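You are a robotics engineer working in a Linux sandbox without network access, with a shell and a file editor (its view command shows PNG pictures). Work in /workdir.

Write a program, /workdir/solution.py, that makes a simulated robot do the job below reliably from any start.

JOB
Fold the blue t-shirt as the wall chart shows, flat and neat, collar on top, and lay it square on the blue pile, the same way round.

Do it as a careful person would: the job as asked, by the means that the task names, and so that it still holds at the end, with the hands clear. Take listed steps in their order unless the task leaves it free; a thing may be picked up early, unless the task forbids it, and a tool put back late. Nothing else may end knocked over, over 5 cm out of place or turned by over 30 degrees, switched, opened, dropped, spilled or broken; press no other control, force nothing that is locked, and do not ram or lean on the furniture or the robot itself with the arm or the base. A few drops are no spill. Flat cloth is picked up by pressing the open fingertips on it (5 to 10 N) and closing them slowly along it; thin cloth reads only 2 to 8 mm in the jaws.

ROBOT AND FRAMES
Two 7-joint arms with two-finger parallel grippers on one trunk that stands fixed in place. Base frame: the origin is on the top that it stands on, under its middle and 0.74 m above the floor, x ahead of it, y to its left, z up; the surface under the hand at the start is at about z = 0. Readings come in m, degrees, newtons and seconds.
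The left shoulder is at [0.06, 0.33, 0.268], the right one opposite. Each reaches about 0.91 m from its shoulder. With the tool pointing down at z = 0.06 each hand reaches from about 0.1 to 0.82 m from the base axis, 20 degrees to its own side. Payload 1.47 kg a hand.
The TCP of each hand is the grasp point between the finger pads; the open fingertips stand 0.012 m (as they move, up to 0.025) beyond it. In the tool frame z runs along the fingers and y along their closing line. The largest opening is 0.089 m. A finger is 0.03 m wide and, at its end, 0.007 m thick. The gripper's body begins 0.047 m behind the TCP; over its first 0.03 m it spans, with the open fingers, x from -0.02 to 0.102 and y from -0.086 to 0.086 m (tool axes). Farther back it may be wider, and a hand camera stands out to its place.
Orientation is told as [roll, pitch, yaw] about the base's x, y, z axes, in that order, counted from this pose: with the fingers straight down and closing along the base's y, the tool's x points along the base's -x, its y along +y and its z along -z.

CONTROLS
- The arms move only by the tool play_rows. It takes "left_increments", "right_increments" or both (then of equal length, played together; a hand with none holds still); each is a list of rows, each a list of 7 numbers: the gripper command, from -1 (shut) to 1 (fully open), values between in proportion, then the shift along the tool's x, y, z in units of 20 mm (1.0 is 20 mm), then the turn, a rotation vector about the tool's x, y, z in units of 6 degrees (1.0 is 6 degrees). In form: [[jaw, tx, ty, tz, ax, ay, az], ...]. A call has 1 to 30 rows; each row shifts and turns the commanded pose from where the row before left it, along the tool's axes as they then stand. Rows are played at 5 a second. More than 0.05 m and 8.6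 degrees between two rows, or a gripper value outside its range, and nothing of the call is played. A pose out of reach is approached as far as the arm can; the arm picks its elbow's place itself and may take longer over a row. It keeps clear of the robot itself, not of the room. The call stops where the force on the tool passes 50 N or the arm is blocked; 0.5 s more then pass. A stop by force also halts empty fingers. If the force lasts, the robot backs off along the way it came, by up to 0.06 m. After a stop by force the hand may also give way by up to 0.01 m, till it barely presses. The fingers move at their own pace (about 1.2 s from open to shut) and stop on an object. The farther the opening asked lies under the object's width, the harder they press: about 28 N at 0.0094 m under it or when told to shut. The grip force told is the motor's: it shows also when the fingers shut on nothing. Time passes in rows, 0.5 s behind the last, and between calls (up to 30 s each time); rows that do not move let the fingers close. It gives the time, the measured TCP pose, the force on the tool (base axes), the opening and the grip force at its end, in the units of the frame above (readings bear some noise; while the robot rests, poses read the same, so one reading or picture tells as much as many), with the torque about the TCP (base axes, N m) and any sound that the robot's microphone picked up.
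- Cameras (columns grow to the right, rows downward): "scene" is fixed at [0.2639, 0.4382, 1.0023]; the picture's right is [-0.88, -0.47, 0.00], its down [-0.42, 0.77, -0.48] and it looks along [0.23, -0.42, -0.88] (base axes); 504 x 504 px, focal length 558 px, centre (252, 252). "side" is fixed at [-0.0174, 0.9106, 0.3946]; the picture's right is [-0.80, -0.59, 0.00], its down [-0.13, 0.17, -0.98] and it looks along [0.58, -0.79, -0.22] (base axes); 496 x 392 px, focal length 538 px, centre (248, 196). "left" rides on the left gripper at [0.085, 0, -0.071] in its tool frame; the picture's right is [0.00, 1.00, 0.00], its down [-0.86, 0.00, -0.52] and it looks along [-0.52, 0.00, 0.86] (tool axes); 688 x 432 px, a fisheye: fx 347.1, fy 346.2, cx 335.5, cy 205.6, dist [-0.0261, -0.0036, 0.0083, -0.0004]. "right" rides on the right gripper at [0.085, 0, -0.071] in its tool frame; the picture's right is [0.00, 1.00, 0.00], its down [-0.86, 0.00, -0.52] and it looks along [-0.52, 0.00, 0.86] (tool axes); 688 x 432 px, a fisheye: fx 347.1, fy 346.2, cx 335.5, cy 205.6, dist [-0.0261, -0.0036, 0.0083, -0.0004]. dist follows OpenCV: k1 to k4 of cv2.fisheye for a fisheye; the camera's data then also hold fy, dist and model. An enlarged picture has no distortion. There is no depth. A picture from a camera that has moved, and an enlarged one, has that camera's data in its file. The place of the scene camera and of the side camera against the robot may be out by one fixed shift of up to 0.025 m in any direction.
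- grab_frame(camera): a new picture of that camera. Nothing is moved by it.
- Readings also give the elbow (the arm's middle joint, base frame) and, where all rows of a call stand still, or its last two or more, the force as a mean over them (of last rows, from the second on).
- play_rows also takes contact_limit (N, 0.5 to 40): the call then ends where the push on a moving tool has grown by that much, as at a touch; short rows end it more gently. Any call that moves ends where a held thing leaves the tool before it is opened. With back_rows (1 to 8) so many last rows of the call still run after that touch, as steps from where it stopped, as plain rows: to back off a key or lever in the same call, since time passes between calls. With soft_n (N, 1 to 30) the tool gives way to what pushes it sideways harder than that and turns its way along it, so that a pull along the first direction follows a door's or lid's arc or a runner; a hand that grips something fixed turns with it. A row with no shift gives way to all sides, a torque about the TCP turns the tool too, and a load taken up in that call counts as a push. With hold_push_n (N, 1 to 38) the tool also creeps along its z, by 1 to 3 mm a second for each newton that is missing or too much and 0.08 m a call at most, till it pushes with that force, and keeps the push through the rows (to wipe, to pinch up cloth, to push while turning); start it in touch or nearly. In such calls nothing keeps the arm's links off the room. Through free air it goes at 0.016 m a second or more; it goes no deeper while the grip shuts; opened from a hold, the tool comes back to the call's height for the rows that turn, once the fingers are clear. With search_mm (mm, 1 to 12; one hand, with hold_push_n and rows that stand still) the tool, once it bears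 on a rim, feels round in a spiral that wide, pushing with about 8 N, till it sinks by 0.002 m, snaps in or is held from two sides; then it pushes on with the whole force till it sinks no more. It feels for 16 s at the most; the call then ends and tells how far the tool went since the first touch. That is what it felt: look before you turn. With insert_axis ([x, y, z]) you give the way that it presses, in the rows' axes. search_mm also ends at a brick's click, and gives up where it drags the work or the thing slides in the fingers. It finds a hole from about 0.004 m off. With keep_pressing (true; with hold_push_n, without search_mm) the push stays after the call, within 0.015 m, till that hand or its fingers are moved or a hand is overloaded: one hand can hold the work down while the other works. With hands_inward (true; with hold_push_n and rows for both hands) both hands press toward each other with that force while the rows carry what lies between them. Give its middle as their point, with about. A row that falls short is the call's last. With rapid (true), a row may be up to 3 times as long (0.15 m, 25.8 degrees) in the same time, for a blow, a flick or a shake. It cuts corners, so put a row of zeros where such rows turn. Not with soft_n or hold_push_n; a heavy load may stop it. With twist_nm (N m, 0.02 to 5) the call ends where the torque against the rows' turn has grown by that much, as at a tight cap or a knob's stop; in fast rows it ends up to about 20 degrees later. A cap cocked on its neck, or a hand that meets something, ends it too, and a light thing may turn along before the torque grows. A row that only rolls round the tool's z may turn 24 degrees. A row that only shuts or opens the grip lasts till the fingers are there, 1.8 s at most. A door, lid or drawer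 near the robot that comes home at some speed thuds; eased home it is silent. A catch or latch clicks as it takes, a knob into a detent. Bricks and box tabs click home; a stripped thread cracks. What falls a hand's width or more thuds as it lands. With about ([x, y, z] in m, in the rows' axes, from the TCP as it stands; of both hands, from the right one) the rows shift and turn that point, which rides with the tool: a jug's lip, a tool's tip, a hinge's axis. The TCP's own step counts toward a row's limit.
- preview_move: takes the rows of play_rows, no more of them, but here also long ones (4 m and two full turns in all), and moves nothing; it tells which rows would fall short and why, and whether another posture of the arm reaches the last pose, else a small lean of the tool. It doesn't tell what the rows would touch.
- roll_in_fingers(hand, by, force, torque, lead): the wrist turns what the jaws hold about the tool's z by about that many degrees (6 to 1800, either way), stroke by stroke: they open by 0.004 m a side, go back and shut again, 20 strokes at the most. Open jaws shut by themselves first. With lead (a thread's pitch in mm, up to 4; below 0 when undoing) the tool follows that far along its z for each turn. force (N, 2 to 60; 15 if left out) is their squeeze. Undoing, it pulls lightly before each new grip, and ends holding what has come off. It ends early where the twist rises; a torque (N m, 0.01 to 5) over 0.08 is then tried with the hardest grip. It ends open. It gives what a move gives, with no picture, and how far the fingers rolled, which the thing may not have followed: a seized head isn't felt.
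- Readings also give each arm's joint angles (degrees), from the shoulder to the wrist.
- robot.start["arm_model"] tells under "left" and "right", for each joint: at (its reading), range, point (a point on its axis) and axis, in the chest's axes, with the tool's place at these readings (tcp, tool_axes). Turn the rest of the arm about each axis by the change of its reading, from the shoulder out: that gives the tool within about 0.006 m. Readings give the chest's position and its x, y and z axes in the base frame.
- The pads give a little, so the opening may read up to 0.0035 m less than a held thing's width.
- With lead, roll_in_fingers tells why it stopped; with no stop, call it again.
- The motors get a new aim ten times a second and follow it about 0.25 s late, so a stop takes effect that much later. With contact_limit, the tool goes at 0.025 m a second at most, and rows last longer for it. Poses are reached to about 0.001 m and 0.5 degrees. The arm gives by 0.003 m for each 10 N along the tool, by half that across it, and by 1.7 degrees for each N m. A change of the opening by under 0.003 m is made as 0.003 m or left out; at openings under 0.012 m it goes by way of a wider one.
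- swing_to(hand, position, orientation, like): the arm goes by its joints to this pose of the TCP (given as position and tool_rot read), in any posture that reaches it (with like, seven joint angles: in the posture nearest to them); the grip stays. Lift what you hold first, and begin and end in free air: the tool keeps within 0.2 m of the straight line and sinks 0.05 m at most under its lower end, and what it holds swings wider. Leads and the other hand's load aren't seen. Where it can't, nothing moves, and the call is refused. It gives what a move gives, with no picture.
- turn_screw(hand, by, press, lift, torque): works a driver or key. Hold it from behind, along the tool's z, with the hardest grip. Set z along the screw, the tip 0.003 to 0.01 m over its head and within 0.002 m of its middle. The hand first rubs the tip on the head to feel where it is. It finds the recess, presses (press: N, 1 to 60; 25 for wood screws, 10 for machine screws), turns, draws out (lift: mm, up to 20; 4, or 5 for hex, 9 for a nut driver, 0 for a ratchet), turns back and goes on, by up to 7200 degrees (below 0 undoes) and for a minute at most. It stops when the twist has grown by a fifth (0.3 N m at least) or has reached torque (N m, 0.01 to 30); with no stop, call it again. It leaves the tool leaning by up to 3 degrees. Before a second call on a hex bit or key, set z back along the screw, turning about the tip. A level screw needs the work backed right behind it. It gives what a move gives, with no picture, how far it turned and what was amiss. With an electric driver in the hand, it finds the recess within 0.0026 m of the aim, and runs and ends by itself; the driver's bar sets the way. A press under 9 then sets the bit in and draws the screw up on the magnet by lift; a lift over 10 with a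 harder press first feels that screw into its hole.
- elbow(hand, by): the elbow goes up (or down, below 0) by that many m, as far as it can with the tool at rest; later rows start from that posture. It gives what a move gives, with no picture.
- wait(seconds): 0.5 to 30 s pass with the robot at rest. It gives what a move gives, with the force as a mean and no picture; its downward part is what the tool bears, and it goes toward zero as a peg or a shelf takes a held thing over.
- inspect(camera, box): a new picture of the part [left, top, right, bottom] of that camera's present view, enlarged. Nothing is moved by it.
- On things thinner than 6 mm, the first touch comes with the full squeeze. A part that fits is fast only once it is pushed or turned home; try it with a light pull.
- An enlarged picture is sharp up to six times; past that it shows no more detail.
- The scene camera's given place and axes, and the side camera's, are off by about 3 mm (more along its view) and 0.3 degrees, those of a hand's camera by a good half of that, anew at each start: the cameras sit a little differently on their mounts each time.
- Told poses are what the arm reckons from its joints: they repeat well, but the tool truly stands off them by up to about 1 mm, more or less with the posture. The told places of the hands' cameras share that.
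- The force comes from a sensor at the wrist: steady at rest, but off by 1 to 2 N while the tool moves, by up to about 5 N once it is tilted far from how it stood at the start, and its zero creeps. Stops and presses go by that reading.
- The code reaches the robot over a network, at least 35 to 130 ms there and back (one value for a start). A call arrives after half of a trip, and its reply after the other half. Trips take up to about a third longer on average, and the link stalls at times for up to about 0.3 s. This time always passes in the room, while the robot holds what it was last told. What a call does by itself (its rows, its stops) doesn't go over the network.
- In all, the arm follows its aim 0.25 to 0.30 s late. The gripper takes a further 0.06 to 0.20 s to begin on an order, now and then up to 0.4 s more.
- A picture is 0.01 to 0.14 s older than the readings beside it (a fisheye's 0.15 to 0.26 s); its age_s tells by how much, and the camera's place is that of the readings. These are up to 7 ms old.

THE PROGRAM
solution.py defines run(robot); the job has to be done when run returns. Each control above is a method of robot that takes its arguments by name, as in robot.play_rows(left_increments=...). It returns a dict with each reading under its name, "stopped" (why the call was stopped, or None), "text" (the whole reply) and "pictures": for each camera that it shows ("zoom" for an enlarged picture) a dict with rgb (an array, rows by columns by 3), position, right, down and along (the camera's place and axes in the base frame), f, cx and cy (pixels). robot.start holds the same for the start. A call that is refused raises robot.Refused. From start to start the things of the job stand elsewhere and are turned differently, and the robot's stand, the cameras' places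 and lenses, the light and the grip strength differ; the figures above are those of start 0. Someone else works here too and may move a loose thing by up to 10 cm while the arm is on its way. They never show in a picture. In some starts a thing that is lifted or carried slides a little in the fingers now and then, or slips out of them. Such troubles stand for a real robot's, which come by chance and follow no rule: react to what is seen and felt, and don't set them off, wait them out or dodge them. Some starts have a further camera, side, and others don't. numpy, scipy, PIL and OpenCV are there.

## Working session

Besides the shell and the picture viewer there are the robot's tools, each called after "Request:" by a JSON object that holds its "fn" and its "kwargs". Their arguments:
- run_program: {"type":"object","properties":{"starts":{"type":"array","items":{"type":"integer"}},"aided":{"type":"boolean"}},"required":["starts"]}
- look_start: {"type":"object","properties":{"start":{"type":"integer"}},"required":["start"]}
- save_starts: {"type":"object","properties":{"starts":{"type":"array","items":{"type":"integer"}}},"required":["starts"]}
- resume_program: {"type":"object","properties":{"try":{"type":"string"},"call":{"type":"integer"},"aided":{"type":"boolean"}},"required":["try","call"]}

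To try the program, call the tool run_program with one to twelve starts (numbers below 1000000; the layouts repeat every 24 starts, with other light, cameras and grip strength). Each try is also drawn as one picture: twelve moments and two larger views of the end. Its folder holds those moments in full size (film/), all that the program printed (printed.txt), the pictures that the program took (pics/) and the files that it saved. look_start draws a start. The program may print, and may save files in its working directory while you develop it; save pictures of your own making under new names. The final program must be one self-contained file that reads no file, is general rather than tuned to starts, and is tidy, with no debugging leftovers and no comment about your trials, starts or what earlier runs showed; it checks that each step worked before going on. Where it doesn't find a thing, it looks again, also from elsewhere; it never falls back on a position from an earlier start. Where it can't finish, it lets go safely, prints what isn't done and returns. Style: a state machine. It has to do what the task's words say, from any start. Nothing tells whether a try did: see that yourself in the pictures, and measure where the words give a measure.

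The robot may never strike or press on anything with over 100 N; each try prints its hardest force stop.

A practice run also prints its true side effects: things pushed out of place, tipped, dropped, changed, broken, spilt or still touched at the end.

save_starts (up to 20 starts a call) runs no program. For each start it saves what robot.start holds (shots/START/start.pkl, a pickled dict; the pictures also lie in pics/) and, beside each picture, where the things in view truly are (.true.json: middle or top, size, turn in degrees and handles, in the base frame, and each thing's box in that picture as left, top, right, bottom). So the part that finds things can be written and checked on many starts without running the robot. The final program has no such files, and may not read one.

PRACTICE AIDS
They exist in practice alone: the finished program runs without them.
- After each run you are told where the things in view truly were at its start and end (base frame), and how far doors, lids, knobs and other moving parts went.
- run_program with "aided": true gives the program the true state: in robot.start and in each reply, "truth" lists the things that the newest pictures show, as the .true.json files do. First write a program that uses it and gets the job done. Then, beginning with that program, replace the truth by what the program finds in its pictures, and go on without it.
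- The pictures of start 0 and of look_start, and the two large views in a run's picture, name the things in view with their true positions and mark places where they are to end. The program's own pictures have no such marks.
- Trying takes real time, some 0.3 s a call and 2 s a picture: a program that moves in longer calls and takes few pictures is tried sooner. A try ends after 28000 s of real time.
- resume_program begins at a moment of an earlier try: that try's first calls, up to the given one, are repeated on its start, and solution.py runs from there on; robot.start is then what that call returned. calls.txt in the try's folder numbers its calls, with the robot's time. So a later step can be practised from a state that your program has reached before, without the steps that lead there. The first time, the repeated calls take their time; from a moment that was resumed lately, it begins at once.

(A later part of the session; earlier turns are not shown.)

```bash
cd /workdir; sed -n 270,510p lib/job4.py
```

```text
            score -= (0.02 if sides == HEM_SIDES else 0.003) * sum(np.abs(np.sin(np.radians(q[:, 1, 3] - line))) for q in paths.values())
            options += [(score[k], {hand: q[k] for hand, q in paths.items()}, frames[k]) for k in np.argsort(-score)[[0, len(score) // 16]]]
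        return sorted(options, key=lambda option: -option[0])[:5]

    def spread(self):
        """Lift the shirt by the two ends of the line that it lies in, and lay it down spread."""
        rim = self.shirt.pts[::2]
        tips = rim[list(np.unravel_index(np.argmax(length(rim[:, None] - rim)), (len(rim), len(rim))))]
        inward = np.array([self.inward(tip) for tip in tips])
        ends = tips + 0.02 * inward
        half = np.linalg.norm(tips[0] - tips[1]) / 2
        shape = np.array([(-0.02, -half), (0.31, -0.14), (0.31, 0.14), (-0.02, half)])
        options = [option for order in ([0, 1], [1, 0]) if self.can_take(ends[order], inward[order], ANY_SIDE) for side in (1, -1)
                   for option in self.lay_options(ends[order], inward[order], 0.31, side, *self.lay_spots(shape, half, side))]
        if not (option := self.choose(options)):
            return self.string_out
        score, paths, frame = option
        log("RELAY spread", *ends, frame, round(score, 3))  #DEV
        self.step("spread")
        self.expected = None
        self.lay(paths, frame)
        return self.judge

    def grips(self):
        """The pairs of tips that the shirt could be lifted by, the best first, each with a cost: how little it promises."""
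        score = self.scores[-1]
        sleeve_miss = {side: np.linalg.norm(self.sleeves[side] - SLEEVE * [1, side]) for side in (1, -1)}
        hem_span = np.linalg.norm(self.hems[1] - self.hems[-1])
        pairs = [(-0.015 + 1.5 * sum(self.hem_miss.values()) + 0.1 * (not 0.28 < hem_span < 0.34) + 0.05 * (score < 0.5 and not self.hem_clear), "hem", self.hems[1], self.hems[-1]),
                 (0.5 * sum(sleeve_miss.values()) + (0.06 if score > 0.62 else -0.03), "top", self.sleeves[1], self.sleeves[-1])]
        pairs += [(self.hem_miss[side] + 0.5 * sleeve_miss[side], "side", self.hems[side], self.sleeves[side]) for side in (1, -1)]
        grips = []
        for cost, name, *tips in pairs:
            tips = placed(tips, self.pose)
            again = all(any(np.linalg.norm(tip - point) < 0.06 for point in self.released) for tip in tips)
            if np.linalg.norm(tips[0] - tips[1]) > 0.18:
                grips.append((cost + 0.12 * (again and score < 0.8 and not (name == "hem" and self.hem_clear)) + 0.025 * self.done[-4:].count(name), name, tips))
        return sorted(grips, key=lambda grip: grip[0])

    def relay_options(self, name, ends, inward, sides):
        """Ways to lay the shirt down again from these two ends: anywhere or, if it comes to lie face down, in a berth."""
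        hold = Hold(*local(ends, self.pose))
        shape = np.maximum(hold(shape_with(ALL_FOLDS) if name == "hem" else WHOLE), [-0.02, -1])
        berths, worth = (best[:160] for best in self.table.berths[ALL_FOLDS])
        worth = worth - worth[0] + 0.03 - 0.015 * sum(np.abs(wrap(berths[:, 2] - pose[2])) < 25 for grip, pose in self.misfits if grip == name)
        width = np.linalg.norm(ends[0] - ends[1])
        span = max(width, np.clip(width + 0.006, *SPANS[name]))
        for side in (1, -1):
            face_up = self.face_up != (hold.sense * side < 0)
            frames, fit = self.lay_spots(shape, span / 2, side)
            corner = (0.017, (BODY - 0.017) * (1 if face_up else -1))
            plans = [(False, frames, fit, np.maximum(graspable(self.room, hold.laid(frames, side), corner, BODY), -0.08))]
            if name != "top" and not face_up:
                plans.append((True, hold.frames(berths, side), worth, worth))
            for final, *plan in plans:
                found = self.lay_options(ends, inward, shape[:, 0].max(), side, *plan, span=span, sides=sides)
                log("   option", name, side, final, round(found[0][0], 3), found[0][2])  #DEV
                for score, paths, frame in found:
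                    yield score - 0.06 * (name != "top" and not final), paths, frame, name, final, (hold.laid(frame, side), face_up)

    def relay(self):
        """Lift the shirt by the best pair of corners and lay it again, flatter, and at last face down in a berth."""
        scores = self.scores
        if len(scores) > 13 or len(scores) > 2 and not self.hem_clear and max(scores[-2:]) < min(max(scores[:-2]) + 0.05, 0.5):
            return self.string_out
        options = []
        for cost, name, tips in self.grips():
            if options and 0.04 - cost < max(option[0] for option in options) - 0.02:
                break
            log("   grip", name, round(cost, 3))  #DEV
            inward = np.array([self.inward(tip) for tip in tips])
            ends, sides = tips + 0.024 * inward, HEM_SIDES if name == "hem" else ANY_SIDE
            for order in ([0, 1], [1, 0]):
                if self.can_take(ends[order], inward[order], sides):
                    options += [(score - cost, *rest) for score, *rest in self.relay_options(name, ends[order], inward[order], sides)]
        if not (option := self.choose(options, -0.6)):
            return self.instead_of(self.relay, self.draw) if scores[-1] > 0.5 else self.string_out
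        score, paths, frame, name, final, expected = option
        log("RELAY", name + "*" * final, paths["left"][1, :2], paths["right"][1, :2], frame, round(score, 3), "expect", expected, "turns", *[np.round(q[[0, -1], 3:]).tolist() for q in paths.values()])  #DEV
        self.step(name)
        self.berthed = final
        self.expected = expected if self.sure else None
        self.lay(paths, frame)
        return self.judge

    # States: folding

    def side_options(self, side):
        """Ways to take one side by hem and sleeve and to lay it over, so that the shirt gets the pile's width."""
        hem = self.tip(self.pose, (-0.5, side), high=0.06) * [1, side] + [0.017, -SIDE_BITE]
        sleeve = self.tip(self.pose, (0, side), 0.27, 0.35) * [1, side] - [0, SIDE_BITE + 0.004]
        creases, tops = CREASES, (0.016, 0.018)
        if -side not in self.folds:
            made = [np.median(self.flank(self.pose, -side, low, low + 0.1)) for low in (0.02, 0.26)]
            creases, tops = CREASES + np.clip(0.6 * (CREASES - [0, 0.003] - made), -0.006, 0.006), (0.016, 0.025)
        slack = [0.003, 0.005 if sleeve[1] > 0.19 else -0.004]
        for v in np.arange(sleeve[1], min(sleeve[1], 0.165) - 0.001, -0.01):
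            ways = side_fold(self.room, self.pose, side, (hem, (sleeve[0], v)), 2 * creases - [BODY - SIDE_BITE, v] + slack, tops)
            if most(ways) > 0.005:
                break
        onward = self.prospect(without(self.folds, side))
        log("   side", side, hem, sleeve, round(v, 3), creases, np.round([most(ways), onward], 3))  #DEV
        return [(0.55 * min(spare, 0.022) + 0.05 * spare + onward, paths, side) for paths, spare in ways if spare > -0.005]

    def fold_side(self):
        """Fold one side in with its sleeve."""
        option = self.choose([option for side in without(self.folds, HEM_FOLD) for option in self.side_options(side)], -np.inf)
        if not option:
            return self.draw
        _, paths, side = option
        log("FOLD side", side, round(option[0], 3), *[np.round(q[[0, -1], 3:]).tolist() for q in paths.values()])  #DEV
        self.step("fold")
        self.transfer(paths, [(slice(2, None), 2, 0.03)], toward(self.pose[2] - 90 * side), 0.025, gap=0.028)
        self.folds, self.scores = without(self.folds, side), []
        self.look(middle_of(self.pose))
        return self.check_folds

    def check_folds(self):
        """Find the partly folded shirt near its last pose; go on with it if the sides folded so far lie straight along their creases."""
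        self.released, self.expected = [], None
        was = self.pose  #DEV
        open_sides = without(self.folds, HEM_FOLD)
        pattern = Pattern(shape_with(self.folds)[1:])
        fits = [self.shirt.settle(pattern, self.pose + [dx, dy, 0]) for dx in (-0.02, 0, 0.02) for dy in (-0.02, 0, 0.02)]
        self.pose = max(fits, key=lambda fit: self.shirt.score(pattern, fit))
        if open_sides:
            self.pose = self.shirt.settle(pattern, self.pose, open_sides[0] * pattern.pts[:, 1] > 0.01 - CREASE)
        flanks = [self.flank(self.pose, side, 0.02, 0.385) for side in (1, -1) if side not in self.folds]
        size = self.box(self.pose[2])[1]
        log("CHECK", self.folds, self.pose, "moved", local(self.pose[:2], was), size, round(float(self.shirt.score(pattern, self.pose)), 2), *[np.round(f[::4] * 1000).astype(int) for f in flanks])  #DEV
        if np.abs(np.percentile(flanks, [15, 100], axis=1) - CREASE).max() > 0.024 or size[0] < LENGTH - 0.04 or not open_sides and abs(size[1] - 2 * CREASE) > 0.018:
            return self.judge
        return self.fold_side if open_sides else self.fold_hem

    def draw(self):
        """Slide the shirt, by its leading edge, to where the next step can be made."""
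        give_up = self.instead_of(self.draw, self.relay if self.folds == ALL_FOLDS else self.string_out)
        if self.done[-5:] == ["draw"] * 5:
            return give_up
        shape, options = shape_with(self.folds), []
        for (way, points), worth in zip(leading_edges(self.folds), self.table.draws(self.pose[None], self.folds)[:, 0]):
            best = np.argsort(-worth)[:40]
            targets = self.table.berths[self.folds][0][best]
            halfway = self.pose + np.c_[targets[:, :2] - self.pose[:2], wrap(targets[:, 2] - self.pose[2])] / 2
            worth = worth[best] + np.minimum(self.table.fit(shape, halfway) + 0.01, 0)
            grips = [self.edge(self.pose, point, way) - np.multiply(way, HEM_BITE) for point in points]
            for paths, spare in draw_ways(self.room, self.pose, targets, grips, way):
                score = worth + 0.2 * np.minimum(spare, 0.02) - (spare < 0)
                options += [(score[k], {hand: q[k] for hand, q in paths.items()}, targets[k], way) for k in np.argsort(-score)[[0, 5]]]
        if not (option := self.choose(options)):
            return give_up
        score, paths, target, way = option
        log("DRAW", way, self.pose, target, round(score, 3))  #DEV
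        self.step("draw")
        self.transfer(paths, [(slice(2, None), 2, 0.025)], turned(way, target[2]), 0.022)
        self.pose, self.expected = target, (target, self.face_up)
        self.look(placed(shape.mean(0), target))
        return self.check()

    def fold_hem(self):
        """Fold the hem up to the collar."""
        pose, size = self.box(self.pose[2])
        starts = [self.edge(pose, (0, side * (np.median(self.flank(pose, side, 0.015, 0.06)) - HEM_INSET)), (-1, 0)) + [HEM_BITE, 0] for side in (1, -1)]
        across = np.subtract(*(np.median(self.flank(pose, side, size[0] - 0.12, size[0] - 0.05)) for side in (1, -1))) / 2
        end = np.clip(2 * size[0] - LENGTH, size[0] - 0.012, size[0] + 0.003)
        if not (paths := self.choose_way(hem_fold(self.room, pose, starts, (end, across)))):
            return self.draw
        log("FOLD hem", size, *starts, round(end, 3), round(across, 3))  #DEV
        self.step("fold")
        self.transfer(paths, [(slice(2, None), 2, 0.035)], toward(pose[2]), 0.025, gap=0.02)
        self.pose, self.folds = pose, ()
        self.look(placed((FOLD_AT + PACKET[0] / 2, 0), pose))
        return self.check_packet

    def check_packet(self):
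        """Find the folded shirt; go on with it if it is square and of the right size."""
        self.released, self.expected = [], None
        fold, self.size = self.box(self.pose[2])
        out = np.max(np.abs(local(self.shirt.pts, fold) - [self.size[0] / 2, 0]) - self.size / 2)
        fill = self.shirt.area / self.size.prod()
        log("PACKET", fold, "at", local(fold[:2], self.pose), self.size, "out", round(out, 3), "fill", round(fill, 3))  #DEV
        self.pose = np.array([*placed((-FOLD_AT, 0), fold), fold[2]])
        if np.abs(self.size - PACKET).max() > 0.02 or out > 0.014 or fill < 0.88 or self.on_pile(self.shirt.middle):
            return self.judge
        return self.onto_pile

    def onto_pile(self):
        """Turn the folded shirt over onto the pile."""
        self.follow_pile(self.pictures("right", self.pile[:2])[0])
        starts = [self.edge(self.pose, (FOLD_AT, side * (self.size[1] / 2 - PACKET_INSET)), (-1, 0)) + [PACKET_BITE, 0] for side in (1, -1)]
        if not (paths := self.choose_way(turn_over(self.room, self.pose, self.pile, self.size, starts))):
            return self.draw
        log("TURN", self.pose, self.pile)  #DEV
        self.step("pile")
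        if self.transfer(paths, [(slice(2, None), 4, 0.048)], -toward(self.pile[2]), 0.008, gap=0.022, thick=0.005):
            return self.check_pile
        self.look(self.shirt.middle)
        return self.check_packet

    def check_pile(self):
        """Measure how the shirt lies on the pile; if it is off, take it down to fold it anew."""
        view = View(self.pictures("right", self.pile[:2])[0], PILE_TOP + 0.016)
        offs = [np.r_[local(pose[:2], self.pile) - PRINT_ON_PILE, wrap(pose[2] - self.pile[2])] for pose in prints(view)]
        rim = local(Outline(pieces(view.cloth & (length(GRID - self.pile[:2])[..., 0] < 0.25))[0]).pts, self.pile)
        log("END", [t for t in self.arms.now.get('truth', []) if 't-shirt' in t['name']])  #DEV
        log("ONPILE", offs, rim.min(0), rim.max(0))  #DEV
        again = self.done.count("pile") == 1 and len(self.done) < 19 and not hasattr(self.arms.robot, "shapes")  #DEV
        if again: offs = []  #DEV
        if any(np.all(np.abs(off) < [0.026, 0.022, 10]) for off in offs) and np.max(np.abs(rim) - FOLDED / 2) < 0.023:
            return None
        self.look(self.pile[:2])
        return self.string_out

    def recover(self, faults):
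        """Let go of whatever is held and look anew; the next step keeps clear of the grips that went wrong."""
        self.arms.let_go([hand for hand in HANDS if self.arms.gap[hand] < OPEN] or HANDS)
        self.room.barred += faults
        self.released = []
        self.look(self.shirt.middle)
        self.step("recover")
        return self.check()


def run(robot):
    job = Job(robot)
    state = job.survey
    try:
        while state:
            try:
                state = state()
            except Mishap as mishap:
                log("MISHAP", mishap)  #DEV
                state = job.recover(mishap.args)
    except Unfinished as reason:
        print("Not done:", reason)
        log("UNFINISHED", reason)  #DEV
    except Exception: import traceback; log(traceback.format_exc()); raise  #DEV
```

```bash
cd /workdir; cat lib/head.py lib/arms.py; cat t6.py lib/mock.py
```

```text
import sys, time  #DEV

import cv2
import numpy as np
from scipy import ndimage
from scipy.spatial.transform import Rotation as Rot
np.set_printoptions(precision=3, suppress=True, linewidth=200); T0 = time.time()  #DEV
def log(*a):  #DEV
    with open("log.txt", "a") as f: print(*a, file=f)  #DEV
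def where(name):  #DEV
    f = sys._getframe(2); names = []  #DEV
    while f and f.f_code.co_name != "run" and len(names) < 4: names.append(f.f_code.co_name); f = f.f_back  #DEV
    return "/".join([n for n in names if n not in ("move", "must")][:2][::-1])  #DEV

HANDS = ("left", "right")
SIDE = {"left": 1.0, "right": -1.0}
SHOULDER = {hand: np.array([0.06, 0.33 * SIDE[hand], 0.268]) for hand in HANDS}
BASE_RADIUS, MAST_RADIUS = 0.066, 0.05
OPEN = 0.0888
TIP = 0.025
CAMERA_ON_HAND = np.array([0.085, 0.0, -0.071 - TIP])


def unit(v):
    return np.asarray(v, float) / max(np.linalg.norm(v), 1e-9)


def length(v):
    return np.linalg.norm(v, axis=-1, keepdims=True)


def heading(v):
    return float(np.degrees(np.arctan2(v[1], v[0])))


def toward(deg):
    return np.stack([np.cos(np.radians(deg)), np.sin(np.radians(deg))], -1)


def wrap(deg):
    return (deg + 180.0) % 360.0 - 180.0


def tool_axes(turn, lean):
    return (Rot.from_rotvec([lean[1], -lean[0], 0.0], degrees=True) * Rot.from_euler("z", turn, degrees=True)).as_matrix() @ np.diag([1.0, -1.0, -1.0])


def project(camera, points):
    """Pixels of points in a hand camera's fisheye picture; far outside it for those out of sight."""
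    q = (points - np.asarray(camera["position"])) @ np.array([camera["right"], camera["down"], camera["along"]], float).T
    r = np.hypot(q[..., 0], q[..., 1])
    angle = np.arctan2(r, q[..., 2])
    scale = angle * np.polyval([*camera["dist"][::-1], 1.0], angle**2) / np.maximum(r, 1e-9)
    scale = np.where(angle < 1.0, scale, 1e3)
    return np.stack([camera["cx"] + camera["f"] * q[..., 0] * scale, camera["cy"] + camera["fy"] * q[..., 1] * scale], -1)




class Mishap(Exception):
    """A move did not go as it should; the shirt has to be looked at anew. It tells the hands at fault and where they had landed."""


class Unfinished(Exception):
    """The job cannot be brought to its end."""


class Arms:
    """Both arms. A pose is x, y, z of the shut fingertips, turn (heading of the camera's side), lean toward x, lean toward y."""

    def __init__(self, robot):
        self.robot = robot
        self.now = dict(robot.start)
        self.gap = {hand: OPEN for hand in HANDS}
        self.landings, self.at_fault = {}, []
        self.n = 0  #DEV

    def call(self, name, **arguments):
        reply = getattr(self.robot, name)(**arguments)
        self.now.update(reply)
        self.n += 1  #DEV
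        if name not in ("grab_frame", "preview_move"): r = self.now; log(f"#{self.n} [{time.time()-T0:.0f}s t={r['time']:.1f}] {where(name)}", (reply.get('stopped') or '')[:90], *[f"| {h[0]} {self.pose(h)[:3]} {np.round(self.pose(h)[3:6]).astype(int)} F{r[h+'_wrist_force']} w{r[h+'_opening']*1000:.1f}" for h in HANDS], *([np.round(r[h+'_joint angles']).astype(int).tolist() for h in HANDS] if name == 'swing_to' or 'take' in where(name) else []))  #DEV
        return reply

    def picture(self, hand):
        return self.call("grab_frame", camera=hand)["pictures"][hand]

    def axes(self, hand):
        return Rot.from_euler("xyz", self.now[hand + "_tool_rot"], degrees=True).as_matrix() @ np.diag([-1.0, 1.0, -1.0])

    def pose(self, hand):
        R = self.axes(hand)
        p = self.now[hand + "_position"] + TIP * R[:, 2]
        lean = unit(R[:2, 2]) * np.degrees(np.arctan2(np.hypot(*R[:2, 2]), -R[2, 2]))
        turn = heading(leaned(R[:, 0], -lean))
        rough = bearing_of(hand, p, lean) + SIDE[hand] * self.now[hand + "_joint angles"][6]
        return np.array([*p, rough + wrap(turn - rough), *lean])

    def holds(self, hand, thick=THIN):
        return thick < self.now[hand + "_opening"] < 0.02

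    def rows(self, hand, poses, gaps):
        p, R = np.array(self.now[hand + "_position"]), self.axes(hand)
        rows = []
        for q, gap in zip(poses, gaps):
            Q = tool_axes(q[3], q[4:])
            tcp = q[:3] - TIP * Q[:, 2]
            rows.append([float(np.clip(2 * gap / OPEN - 1, -1, 1)), *(R.T @ (tcp - p) / 0.02).tolist(), *(Rot.from_matrix(R.T @ Q).as_rotvec(degrees=True) / 6).tolist()])
            p, R = tcp, Q
        return rows

    def can(self, paths):
        """Whether the arms can go from rest through these poses and lift off again."""
        rows = {hand + "_increments": self.rows(hand, [at_rest(hand, q[0]), q[0] + HOVER, *q, backed(q[-1]) + HOVER / 2], [0.03] * 30) for hand, q in paths.items()}
        try:
            text = self.call("preview_move", **rows)["text"]
        except self.robot.Refused:
            log("   preview refused", sys.exc_info()[1])  #DEV
            return True
        if "fall short" in text: log("   no:", text[:230].replace("\n", " "))  #DEV
        return "fall short" not in text

    def move(self, ways, gap=None, step=0.045, ease=1, rest=0):
        """Take each hand through its poses, the hands keeping time, and tell whether they arrived.

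        ease rounds the way off over so many rows. Where cloth slips from one hand, the move goes on.
        """
        ways = {hand: np.vstack([self.pose(hand), way]) for hand, way in ways.items()}
        legs = np.stack([np.diff(way, axis=0) for way in ways.values()])
        clock = np.r_[0, np.cumsum(np.maximum(length(legs[..., :3]) / step, length(legs[..., 3:]) / 8.0).max(0) + 1e-3)]
        ticks = np.linspace(0, clock[-1], int(np.ceil(clock[-1])) + 1)
        ticks = np.r_[[0] * (ease - 1), ticks[1:], [clock[-1]] * (ease - 1 + rest)]
        paths = {hand: np.stack([np.convolve(np.interp(ticks, clock, v), np.ones(ease) / ease, "valid") for v in way.T], -1) for hand, way in ways.items()}
        if gap is not None:
            self.gap.update({hand: gap for hand in ways})
        first = slips = 0
        self.at_fault = list(ways)
        while first <= len(ticks) - ease:
            part = {hand: path[first:first + 30] for hand, path in paths.items()}
            try:
                stopped = self.call("play_rows", **{hand + "_increments": self.rows(hand, q, [self.gap[hand]] * 30) for hand, q in part.items()})["stopped"]
            except self.robot.Refused:
                log("   REFUSED", sys.exc_info()[1])  #DEV
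                return False
            misses = {hand: length((q - self.pose(hand)) * [1, 1, 1, 0.002, 0.002, 0.002])[:, 0] for hand, q in part.items()}
            miss = np.max(list(misses.values()), 0)
            if miss[-1] > 0.006: log("   short", round(miss[-1], 4), [np.round(self.now[h + "_joint angles"]) for h in ways])  #DEV
            if stopped and "left the tool" in stopped and slips < 2:
                first, slips = first + int(np.argmin(miss)), slips + 1
            elif stopped or miss[-1] > 0.02:
                self.at_fault = [hand for hand in ways if f"({hand} hand)" in (stopped or "")] or [max(ways, key=lambda hand: misses[hand][-1])]
                return False
            else:
                first += 30
        return True

    def mishap(self, hands):
        return Mishap(*((hand, self.landings[hand]) for hand in hands))

    def must(self, ways, **how):
        if not self.move(ways, **how):
            raise self.mishap(self.at_fault)

    def away(self, hand):
        return np.linalg.norm(self.pose(hand)[:3] - REST[hand]) > 0.01

    def poise(self, hand, turn):
        """Swing an arm to its resting place with the hand at this turn and the elbow up, by way of a higher place if need be."""
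        posture = [*EASY_POSTURE, float(SIDE[hand] * (turn - heading(REST[hand] - SHOULDER[hand])))]
        if np.abs(np.subtract(self.now[hand + "_joint angles"], posture)).max() < 25 and not self.away(hand):
            return
        if max(np.abs(self.now[hand + "_joint angles"])[[2, 4]]) > 80: log("POSTURE", hand, self.now[hand + "_joint angles"])  #DEV
        for rise in (0.0, 0.12, 0.24):
            try:
                self.call("swing_to", hand=hand, position=(REST[hand] + [0, 0, TIP + rise]).tolist(), orientation=[0, 0, float(wrap(turn + 180))], like=posture)
            except self.robot.Refused:
                log("   swing refused", sys.exc_info()[1])  #DEV
                continue
            if rise:
                self.move({hand: [*REST[hand], turn, 0, 0]})
            return

    def rest(self):
        """Bring both hands to their resting poses, open."""
        ways = {hand: at_rest(hand, self.pose(hand)) for hand in filter(self.away, HANDS)}
        if ways and not self.move(ways, gap=OPEN):
            for hand in 2 * list(filter(self.away, HANDS)):
                q = self.pose(hand)
                q[2] = max(q[2], 0.15)
                q[3] -= 0.2 * SIDE[hand] * self.now[hand + "_joint angles"][6]
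                self.move({hand: q})
                self.move({hand: at_rest(hand, q)})
        for _ in range(3):
            for hand in HANDS:
                self.poise(hand, 0.0)
            if not any(map(self.away, HANDS)):
                return
        raise Unfinished("an arm cannot get back to its resting pose")

    def take(self, paths, thick=THIN):
        """Land the open fingers at the first pose of each path, press on the cloth, and shut them on the way to the second.

        A hand that then holds less than thick tries again, a little farther in.
        """
        self.landings = {hand: q[0] for hand, q in paths.items()}
        pinches = {hand: q[:2].copy() for hand, q in paths.items()}
        gap = max(GAP, *(2 * np.linalg.norm(q[1, :2] - q[0, :2]) for q in pinches.values()))
        for q in pinches.values():
            q[0, 2] += abs(np.sin(np.radians(toward(q[0, 3] + 90) @ q[0, 4:]))) * gap / 2
        for hand, q in pinches.items():
            self.poise(hand, at_rest(hand, q[0])[3])
        self.must({hand: [q[0] + HOVER, q[0] + HOVER / 4] for hand, q in pinches.items()}, gap=gap)
        aloft = max(q[1, 2] for q in pinches.values()) > PILE_TOP
        shares = np.r_[np.zeros(16 if aloft else 2), np.linspace(0, 1, 6)]
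        for least in (thick, THIN):
            self.must({hand: q[0] for hand, q in pinches.items()}, step=0.012)
            self.call("play_rows", hold_push_n=7.0, **{hand + "_increments": self.rows(hand, self.pose(hand) + shares[:, None] * (q[1] - q[0]), gap * (1 - shares))
                                                       for hand, q in pinches.items()})
            self.gap.update({hand: 0.0 for hand in pinches})
            pinches = {hand: q + [*0.009 * unit(q[1, :2] - q[0, :2]), 0, 0, 0, 0] for hand, q in pinches.items() if not self.holds(hand, least)}
            if not pinches:
                return
            log("MISSED", *pinches)  #DEV
            self.must({hand: [self.pose(hand) + HOVER / 4, q[0] + HOVER / 4] for hand, q in pinches.items()}, gap=gap, step=0.012)
        raise self.mishap(pinches)

    def let_go(self, hands, way=UPRIGHT, wipe=0.0, gap=0.024):
        """Open the fingers, wipe the edge that they held flat along way, and lift them off. Tells whether all still held cloth."""
        held = all(map(self.holds, hands))
        self.move({hand: self.pose(hand) + [*way * min(wipe, gap / 2), 0, 0, 0, 0] for hand in hands}, gap=gap)
        wiped = {hand: self.pose(hand) + [*way * max(wipe - gap / 2, 0), 0.15 * wipe, 0, 0, 0] for hand in hands}
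        if not self.move({hand: [q, backed(q), backed(q) + HOVER / 2] for hand, q in wiped.items()}, step=0.03):
            for hand, q in wiped.items():
                self.move({hand: backed(q) + HOVER / 2}, step=0.03)
        if not held: log("LOST")  #DEV
        return held

    def carry(self, paths, stages=slice(2, None), **how):
        """Take the cloth through these stages of the paths; where that fails, bring it back to where it was taken."""
        if not self.move({hand: q[stages] for hand, q in paths.items()}, **how):
            mishap = self.mishap(self.at_fault)
            self.move({hand: q[1] + HOVER / 3 for hand, q in paths.items()}, ease=2, step=0.03)
            raise mishap


import sys,os,time
from lib.mock import *
from lib.dev import *
def test(n):
    P=program(); S={}
    look=P.Job.look
    def mylook(self,over,*a):
        f1=sys._getframe(1); f2=f1.f_back; last=self.done[-1]; name=f1.f_code.co_name; S['ink']=None
        if name=='lay':
            fr=f1.f_locals['frame']
            if last=='string': poly=placed([(-0.02,-0.02),(0.25,-0.07),(0.44,-0.03),(0.46,0.0),(0.25,0.07),(-0.02,0.02)],fr)
            elif last=='spread':
                h=Hold(np.array([0.02,0.14]),np.array([0.32,-0.225])); q=h(resample(WHOLE,0.01))
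                if h(np.array([[LENGTH,0]]))[0,0]<0: q[:,0]*=-1
                q[:,0]=np.maximum(q[:,0],-0.01); poly=placed(q*[1,1 if n%2 else -1],fr)
            else:
                pose,up=f2.f_locals['expected']; pose=pose+[.005,-.004,1.5]
                poly=placed(shape_with(ALL_FOLDS) if last=='hem' else np.minimum(WHOLE,[0.33,1]) if last=='top' else WHOLE,pose)
                if up: S['ink']=pose
        elif name in('fold_side','draw','fold_hem'): poly=placed(shape_with(self.folds),self.pose)
        else: poly=S.get('poly')
        S['poly']=poly
        look(self,over,*a)
        if S['ink'] is not None: self.view.gold=filled(placed(rectangle([.05,.09])+WORD,S['ink']))
    P.Job.look=mylook; P.Job.follow_pile=lambda self,p:None
    fp=P.find_pile; true=find_pile(View(survey(n)[:2],0.04)); P.find_pile=lambda v,l=None:true.copy()
    if os.path.exists('log.txt'): os.remove('log.txt')
    t=time.time(); M=Mock(n,lambda M:S['poly'])
    try: P.run(M)
    except Exception: pass
    print('=====',n,round(time.time()-t),'s',round(M.t),'sim')
    L=[l for l in open('log.txt') if not l.startswith(('#','LOOK','END'))]
    if len(sys.argv)==2: print(''.join(re.sub(' +',' ',l)[:200].rstrip()+'\n' for l in L[:70]))
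    else:
        out=[]
        for l in L:
            w=l.split(); g=re.findall(r'\[[^\]]*\]',l)
            if not w: continue
            if w[0]=='STRING': out.append('str')
            elif w[0]=='RELAY': out.append(w[1]+(g[2] if w[1][-1]=='*' else ''))
            elif w[0]=='FOLD': out.append(' '.join(w[1:4 if w[1]=='side' else 2]))
            elif w[0] in('DRAW','SHIFT'): out.append(l.strip())
            elif w[0] in('TURN','UNFINISHED','ONPILE'): out.append(w[0])
            elif w[0] in('Traceback',): out.append(''.join(L[-5:]))
        print(re.sub(' +',' ',' | '.join(out[:22])).replace(' 0.',' .').replace('-0.','-.').replace('[0.','[.'),flush=True)
d=f'/tmp/mock{os.getpid()}'; os.makedirs(d,exist_ok=True); os.chdir(d)
for n in sys.argv[1:]: test(int(n))
"""kinematic mock: perfect arms, synthetic pictures; scripted shirt shapes"""
import numpy as np, cv2, json, sys, importlib.util
from scipy.spatial.transform import Rotation as Rot
from lib import dev as D
class Mock:
    class Refused(Exception): pass
    def __init__(s, n, shapes):
        s.start=D.start(n); s.start['truth']=D.truth(n); s.shapes=shapes; s.k=-1; s.t=0; s.n=n
        s.p={h:np.array(s.start[h+'_position'],float) for h in D.HANDS}
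        s.R={h:Rot.from_euler('xyz',s.start[h+'_tool_rot'],degrees=True).as_matrix()@np.diag([-1.,1,-1]) for h in D.HANDS}
        s.j7={h:s.start[h+'_joint angles'][6] for h in D.HANDS}; s.w={h:.0888 for h in D.HANDS}
        v=D.View(D.survey(n)[:2]); s.bg=v.rgb.copy(); s.bare=np.median(v.rgb[v.bare],0)
        if len(D.survey(n))>2: r=D.View(D.survey(n)[2:]); m=(D.GRID[...,1]<-0.28)&r.seen; s.bg[m]=np.clip(r.rgb[m]*s.bare/np.median(r.rgb[r.bare],0),0,255); s.bg[m&r.bare]=s.bare
        else: s.bg[(D.GRID[...,1]<-0.4)&(D.GRID[...,0]<0.5)]=s.bare
        s.bg[v.bare&~D.grown(v.cloth,.01)]=s.bare
        s.sv=D.survey(n)
        T=[t for t in D.truth(n) if t['name']=='blue t-shirt'][0]; s.heap=D.length(D.GRID-T['centre'][:2])[...,0]<0.135
        s.dropped=[]
    def tw(s,h):
        R=s.R[h]; lean=D.unit(R[:2,2])*np.degrees(np.arctan2(np.hypot(*R[:2,2]),-R[2,2])); return D.heading(D.leaned(R[:,0],-lean))-D.heading(s.p[h]-0.25*R[:,2]-D.SHOULDER[h])
    def rep(s):
        r={'time':s.t,'stopped':None,'text':''}
        for h in D.HANDS:
            r[h+'_position']=s.p[h].tolist(); r[h+'_tool_rot']=Rot.from_matrix(s.R[h]@np.diag([-1.,1,-1])).as_euler('xyz',degrees=True).tolist()
            r[h+'_opening']=max(s.w[h],.003); r[h+'_joint angles']=[20,-44,0,124,0,99,s.j7[h]]; r[h+'_wrist_force']=[0,0,0]
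        return r
    def play_rows(s,**kw):
        n=set(); opened=[]
        for h in D.HANDS:
            rows=kw.get(h+'_increments')
            if rows is None: continue
            json.dumps(rows); n.add(len(rows)); assert 1<=len(rows)<=30
            for r in rows:
                r=np.array(r); assert -1<=r[0]<=1 and np.linalg.norm(r[1:4])*.02<=.05,r
                assert np.linalg.norm(r[4:])*6<=(24 if not r[1:6].any() else 8.6),r
                a=s.tw(h); s.p[h]=s.p[h]+s.R[h]@r[1:4]*.02; s.R[h]=s.R[h]@Rot.from_rotvec(r[4:]*6,degrees=True).as_matrix()
                s.j7[h]+=D.SIDE[h]*D.wrap(s.tw(h)-a)
                pass
                w=(r[0]+1)/2*.0888
                if s.w[h]<.001<w: opened.append(h)
                s.w[h]=w
        assert len(n)==1; s.t+=n.pop()*.2+.6
        if opened: s.k+=1; s.dropped=[s.p[h][:2].copy() for h in opened]
        return s.rep()
    def swing_to(s,hand,position,orientation,like):
        json.dumps([position,orientation,like]); assert abs(like[6])<175,like
        s.p[hand]=np.array(position); s.R[hand]=Rot.from_euler('xyz',orientation,degrees=True).as_matrix()@np.diag([-1.,1,-1]); s.j7[hand]=like[6]; s.t+=3; return s.rep()
    def preview_move(s,**kw):
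        json.dumps(kw); assert len({len(v) for v in kw.values()})==1
        return {'stopped':None,'text':'every row is in reach','pictures':{}}
    def grab_frame(s,camera):
        if camera=='side': raise s.Refused()
        h=camera; c=dict(s.sv[0]); R=s.R[h]; c.update(position=s.p[h]+R@[.085,0,-.071],right=R@[0,1,0],down=R@[-.856,0,-.517],along=R@[-.517,0,.856])
        top=s.bg.copy()
        if s.k>=0:
            top[s.heap]=s.bare; top[D.filled(s.shapes(s))]=(25,35,90)
        u,v=np.meshgrid(np.arange(688.),np.arange(432.)); x=(u-c['cx'])/c['f']; y=(v-c['cy'])/c['fy']; rd=np.hypot(x,y); th=rd.copy()
        for _ in range(4): th=rd/np.polyval([*c['dist'][::-1],1],th**2)
        d=np.stack([x*np.sin(th)/(rd+1e-9),y*np.sin(th)/(rd+1e-9),np.cos(th)],-1)@np.array([c['right'],c['down'],c['along']])
        P=c['position']+d*(-c['position'][2]/np.minimum(d[...,2:],-1e-3)); ij=((P[...,:2]-D.ORIGIN)/D.CELL).astype(np.float32)
        c['rgb']=cv2.remap(top.astype(np.uint8),ij[...,1],ij[...,0],cv2.INTER_LINEAR)
        return dict(s.rep(),pictures={h:c})
def program():
    spec=importlib.util.spec_from_file_location('sol','/workdir/solution.py'); m=importlib.util.module_from_spec(spec); spec.loader.exec_module(m); return m
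```

```bash
cd /workdir; cat t26.py; cat lib/kin.py
```

```text
from t29 import *
from t12 import setup as setup0
def setup(n): return real(REAL[n]) if n in REAL else setup0(n)
def route(T,pose,folds):
    out=[]; pose=np.array(pose,float)
    for _ in range(14):
        P=pose[None]; w=T.worth(P,folds)[0]; D=T.draws(P,folds)[:,0]+T.holds(P,folds)
        if D.max()>w+1e-6:
            i,j=np.unravel_index(D.argmax(),D.shape); pose=T.berths[folds][0][j]; out.append(f"draw{leading_edges(folds)[i][0]}->{pose.round(2).tolist()} fit {T.fit(shape_with(folds),pose):.3f}"); continue
        if not folds: out.append(f"turn {most(turn_over(T.room,P,T.pile))[0]:.3f}"); break
        o=[(merit(w_)[0]+T.prospect(P,without(folds,f))[0],f,most(w_)[0]) for f in without(folds,HEM_FOLD) or folds for w_ in [side_fold(T.room,P,f) if f else hem_fold(T.room,P)]]
        _,f,sp=max(o); out.append(f"fold{f} {sp:.3f}"); folds=without(folds,f)
    return ' | '.join(out)
if __name__=='__main__':
  for n in map(int,[a for a in sys.argv[1:] if a!='v']):
    L,room,pile=setup(n); t=time.time(); T=Table(room,pile); print('==',n,round(time.time()-t),'s pile',pile)
    if 'v' in sys.argv:
        for folds,(B,W) in T.berths.items():
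            print(folds,' '.join(f"[{B[k][0]:.2f},{B[k][1]:.2f},{B[k][2]:.0f}]{W[k]:.3f}" for h in np.unique(B[:,2]) for k in [np.argmax(B[:,2]==h)] if W[k]>-.3).replace('0.','.'))
    B,W=T.berths[ALL_FOLDS]; print(B[0],W[[0,10,40]],'fit',T.fit(shape_with(ALL_FOLDS),B[0]).round(3),route(T,B[0],ALL_FOLDS),flush=True)
def leaned(v, lean):
    """Vectors of an upright hand, once its fingers lean by lean (degrees toward x and y)."""
    w = np.radians(np.stack([lean[..., 1], -lean[..., 0], np.zeros_like(lean[..., 0])], -1))
    a = np.linalg.norm(w, axis=-1, keepdims=True)
    wv = np.cross(w, v)
    return v + wv * np.sinc(a / np.pi) + np.cross(w, wv) * np.sinc(a / (2 * np.pi)) ** 2 / 2


def wrist_of(hand, p, fingers):
    back = p - 0.275 * fingers
    out = back - SHOULDER[hand]
    across = out - fingers * np.sum(out * fingers, -1, keepdims=True)
    return back - 0.076 * across / (length(across) + 1e-9)


def bearing_of(hand, p, lean):
    """The heading of the arm, from its shoulder to the back of the hand."""
    out = p - 0.275 * leaned(DOWN, lean) - SHOULDER[hand]
    return np.degrees(np.arctan2(out[..., 1], out[..., 0]))


def stretch(hand, p, lean):
    """How far the wrist is from the shoulder."""
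    return length(wrist_of(hand, p, leaned(DOWN, lean)) - SHOULDER[hand])[..., 0]


def lean_to_reach(hand, p, lean, way):
    """Add to lean, along the level directions way, as little as brings p within easy reach."""
    lean = np.array(np.broadcast_to(lean, p.shape[:-1] + (2,)), float)
    way = np.broadcast_to(way, lean.shape)
    out = np.sum(way * (p - SHOULDER[hand])[..., :2], -1, keepdims=True)
    d = stretch(hand, p, lean)
    far, near = d > EASY_REACH[1], d < EASY_REACH[0]
    way = way * np.sign(out) * np.where(far, 2.0, -2.0)[..., None]
    for _ in range(25):
        todo = far | near
        if not todo.any():
            break
        lean[todo] += way[todo]
        d[todo] = stretch(hand, p[todo], lean[todo])
        far, near = far & (d > EASY_REACH[1]), near & (d < EASY_REACH[0])
    return lean


DOWN = np.array([0.0, 0.0, -1.0])
UPRIGHT = np.zeros(2)
HOVER = np.array([0, 0, 0.09, 0, 0, 0])
REST = {"left": np.array([0.27, 0.24, 0.38]), "right": np.array([0.30, -0.24, 0.38])}
EASY_POSTURE = [20, -44, 0, 124, 0, 99]
EASY_REACH = (0.18, 0.62)
TWIST = 155.0
GAP, THIN = 0.04, 0.0012
AMPLE = 0.04
CAPS = (AMPLE, 0.025, 0.017, 0.015, 0.013, 0.011)
HAND_BALLS = np.array([(0, 0, -0.015), (0, 0.04, -0.09), (0, -0.04, -0.09), (0.085, 0, -0.1), (0, 0, -0.115), (0, 0, -0.19), (0, 0, -0.275)])
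RADII = np.array([0.02, 0.035, 0.035, 0.03, 0.048, 0.04, 0.045, 0.048, 0.025, 0.025, 0.025, 0.025, 0.05, 0.05, 0.05], np.float32)
SLIM_RADII = np.array([0.01, 0.02, 0.02, 0.014, 0.032, 0.032, 0.045, 0.047])
STOUT_RADII = np.array([0.02, 0.045, 0.045, 0.03, 0.048, 0.048, 0.055, 0.055, 0.05, 0.05, 0.06, 0.075, 0.095, 0.06, 0.06])
BACK, ELBOW = 6, 12
UNCROSSED = (-24.0, 224.0)


def balls(hand, q):
    """Middles of the balls that cover a hand at the poses q, then its arm.

    They have RADII toward the other arm, SLIM_RADII toward the trunk and STOUT_RADII toward the room.
    """
    p, lean = q[..., :3], q[..., 4:6]
    t = np.radians(q[..., 3])
    x, z = leaned(np.stack([np.cos(t), np.sin(t), 0 * t], -1), lean), leaned(DOWN, lean)
    wrist = wrist_of(hand, p, z)
    d = np.maximum(length(wrist - SHOULDER[hand]), 0.06)
    line = (wrist - SHOULDER[hand]) / d
    up = line * line[..., 2:] * -1 - DOWN
    along = (0.298**2 - 0.351**2 + d**2) / (2 * d)
    elbow = SHOULDER[hand] + line * along + up / (length(up) + 1e-9) * np.sqrt(np.maximum(0.298**2 - along**2, 0))
    y = np.cross(z, x)
    return np.stack([p + a * x + b * y + c * z for a, b, c in HAND_BALLS]
                    + [wrist + (elbow - wrist) * k / 5 for k in range(6)]
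                    + [elbow + (SHOULDER[hand] - elbow) * k / 3 for k in (1, 2)], -2)


def at_rest(hand, q):
    """The hand's resting pose, with its wrist twisted as it is at the poses q."""
    turn = q[..., 3] - bearing_of(hand, q[..., :3], q[..., 4:]) + heading(REST[hand] - SHOULDER[hand])
    return np.r_[REST[hand], 0, 0, 0] + turn[..., None] * np.eye(6)[3]


def backed(q):
    """The pose q, drawn back along its fingers."""
    return np.concatenate([q[..., :3] - 0.04 * leaned(DOWN, q[..., 4:]), q[..., 3:]], -1)


def swept(hand, q):
    """The balls of an arm all along its way from rest, through the poses q and back."""
    first, last = q[..., :1, :], q[..., -1:, :]
    way = np.concatenate([at_rest(hand, first), first + HOVER, q, backed(last) + HOVER / 2, at_rest(hand, last)], -2)
    legs = np.diff(way, axis=-2)
    return balls(hand, np.concatenate([way[..., :-1, :] + share * legs for share in (0, 1 / 3, 2 / 3)], -2)).astype(np.float32)


def apart(a, b):
    squares = np.sum(a * a, -1)[..., :, None] + np.sum(b * b, -1)[..., None, :] - 2 * a @ np.swapaxes(b, -1, -2)
    return (np.sqrt(np.abs(squares)) - RADII[:, None] - RADII).min((-3, -2, -1))


def from_robot(p):
    """How far points are from the arms' bases, the foot of the mast between them, and the mast, which leans back."""
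    x, y, z = np.moveaxis(p, -1, 0)
    base = np.hypot(np.maximum(np.hypot(x - SHOULDER["left"][0], np.abs(y) - SHOULDER["left"][1]) - 0.082, 0), np.maximum(z - 0.32, 0))
    foot = np.hypot(np.maximum(np.hypot(x, y) - 0.062, 0), np.maximum(z - 0.125, 0))
    return np.minimum(np.minimum(base, foot), np.hypot(x + 0.22 * np.maximum(z - 0.1, 0), y) - 0.03)


def clearance(room, hand, cover):
    """The room that the balls of an arm leave to the tall things and to the trunk, for each pose."""
    return np.min([(room.from_tall[cell(cover)] - STOUT_RADII).min(-1), (from_robot(cover[..., :len(SLIM_RADII), :]) - SLIM_RADII).min(-1),
                   length(cover[..., BACK, :2] - SHOULDER[hand][:2])[..., 0] - 0.09], 0)


def hand_path(room, hand, p, turn, lean):
    """Poses of a hand through the places p (..., stage, 3), the room that they leave to spare, and the balls swept.

    The first two stages are a pinch. The open hand lands at the first, moved onto its closing line, and shuts on its way to the
    second, so that only the outer finger sweeps. There it leans only so that both fingertips stay at one height.
    """
    pinch, p = np.arange(p.shape[-2]) < 2, p.copy()
    ridge = toward(turn) + 0 * p[..., :2]
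    closing = turned(ridge[..., 0, :], 90)
    sweep = p[..., 1, :2] - p[..., 0, :2]
    p[..., 0, :2] = p[..., 1, :2] - closing * np.clip(2 * np.sum(closing * sweep, -1, keepdims=True), -length(sweep), length(sweep))

    def allowed(more):
        return np.where(pinch[:, None], ridge * np.sum(more * ridge, -1, keepdims=True), more)

    lean = lean + allowed(room.shy[cell(p)]) - [1, 0] * np.clip((0.2 - p[..., :1]) * 210, 0, 35) * (p[..., 2:] > 0.15)
    fingers = leaned(DOWN, lean)
    out, body = (p - 0.275 * fingers - SHOULDER[hand])[..., :2], p - 0.115 * fingers
    lean -= allowed(out / length(out) * np.clip((0.21 - length(out)) * 400, 0, 42))
    lean -= allowed(body[..., :2] / length(body[..., :2]) * np.clip((0.16 - length(body * [1, 1, 0.4])) * 400, 0, 28))
    lean = lean_to_reach(hand, p, lean, np.where(pinch[:, None], ridge, out / length(out)))
    lean[..., 1, :] = lean[..., 0, :]
    d, tilt = stretch(hand, p, lean), length(lean)[..., 0]
    p = p - DOWN * 0.014 * np.abs(np.sin(np.radians(np.sum(lean * ridge, -1, keepdims=True))))
    bearing = bearing_of(hand, p, lean)
    twist = turn - bearing
    twist = twist - twist[..., :1] + wrap(twist[..., :1])
    q = np.concatenate([p, (np.clip(twist, -TWIST, TWIST) + bearing)[..., None], lean], -1)
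    elbow_out = -SIDE[hand] * np.clip(twist, -TWIST, TWIST) + np.clip((0.33 - d) * 1000, 0, 100)
    cover = swept(hand, q)
    elbow_room = room.from_tall[cell(cover[..., 2:2 + p.shape[-2], ELBOW, :])] - STOUT_RADII[ELBOW]
    spare = np.min([3 * (0.645 - d), 3 * (d - 0.15), (np.where(pinch, 42, 70) - tilt) * 0.001,
                    np.where(pinch, 0.01 * (TWIST - np.abs(twist)), 0.0005 * (TWIST + 60 - np.abs(twist))), np.minimum(elbow_room, 0.2) - 0.001 * elbow_out,
                    3 * (room.from_low[cell(p)] - 0.03) + (p[..., 2] > 0.04)], 0).min(-1)
    clear = clearance(room, hand, cover).min(-1)
    for barred_hand, pose in room.barred:
        clear -= 0.1 * (barred_hand == hand) * (length((q[..., 0, :4] - pose[:4]) * [1, 1, 0, 0.001])[..., 0] < 0.025)
    return q, np.minimum(np.minimum(spare, clear), AMPLE) - np.abs(twist).max(-1) * 1e-5, cover


def line_of(deg):
    """A heading from the right hand to the left one, counted so that it never jumps while the arms are uncrossed."""
    return (deg + 90) % 360 - 90


def lone_paths(room, hand, p, turn, lean=UPRIGHT, sides=(0, 180)):
    """Ways for one hand while the other rests, each as its poses and the room to spare."""
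    other = HANDS[hand == "left"]
    idle = balls(other, np.r_[REST[other], 0, 0, 0]).astype(np.float32)
    ways = []
    for side in sides:
        q, spare, cover = hand_path(room, hand, p, turn + side, lean)
        ways.append(({hand: q}, np.minimum(np.minimum(spare, apart(cover, idle) - 0.01), CAPS[2 * (side % 180 > 0)]) + 0.01 * spare))
    return ways


def pair_paths(room, left, right, line, lean=UPRIGHT, sides=(0, 180)):
    """Ways for both hands, with line the heading from the right one to the left one, each as their poses and the room to spare."""
    ways, across = [], (left - right)[..., :2]
    lines = line_of(np.degrees(np.arctan2(across[..., 1], across[..., 0])))
    uncrossed = 0.003 * np.minimum(lines - UNCROSSED[0], UNCROSSED[1] - lines).min(-1)
    for splay in (0, 14) if length(left - right).min() < 0.2 else (0,):
        lefts = [(side, *hand_path(room, "left", left, line + side, lean - splay * toward(line))) for side in sides]
        rights = [(side, *hand_path(room, "right", right, line + side, lean + splay * toward(line))) for side in sides]
        for l_side, l, l_spare, l_cover in lefts:
            for r_side, r, r_spare, r_cover in rights:
                spare = np.minimum(np.minimum(l_spare, r_spare), np.minimum(2 * apart(l_cover, r_cover), uncrossed))
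                cap = CAPS[2 * (l_side % 180 > 0) + 2 * (r_side % 180 > 0) + (splay > 0)]
                ways.append(({"left": l, "right": r}, np.minimum(spare, cap) + 0.01 * (l_spare + r_spare)))
    return ways


def room_to_leave(room, poses):
    """Whether the hands are clear at these poses and when drawn back from them."""
    covers = {hand: balls(hand, np.array([q, backed(q)])) for hand, q in poses.items()}
    return all(clearance(room, hand, cover).min() > 0 for hand, cover in covers.items()) and (len(covers) < 2 or apart(*covers.values()) > 0)


def most(ways):
    return np.max([spare for _, spare in ways], 0)
```

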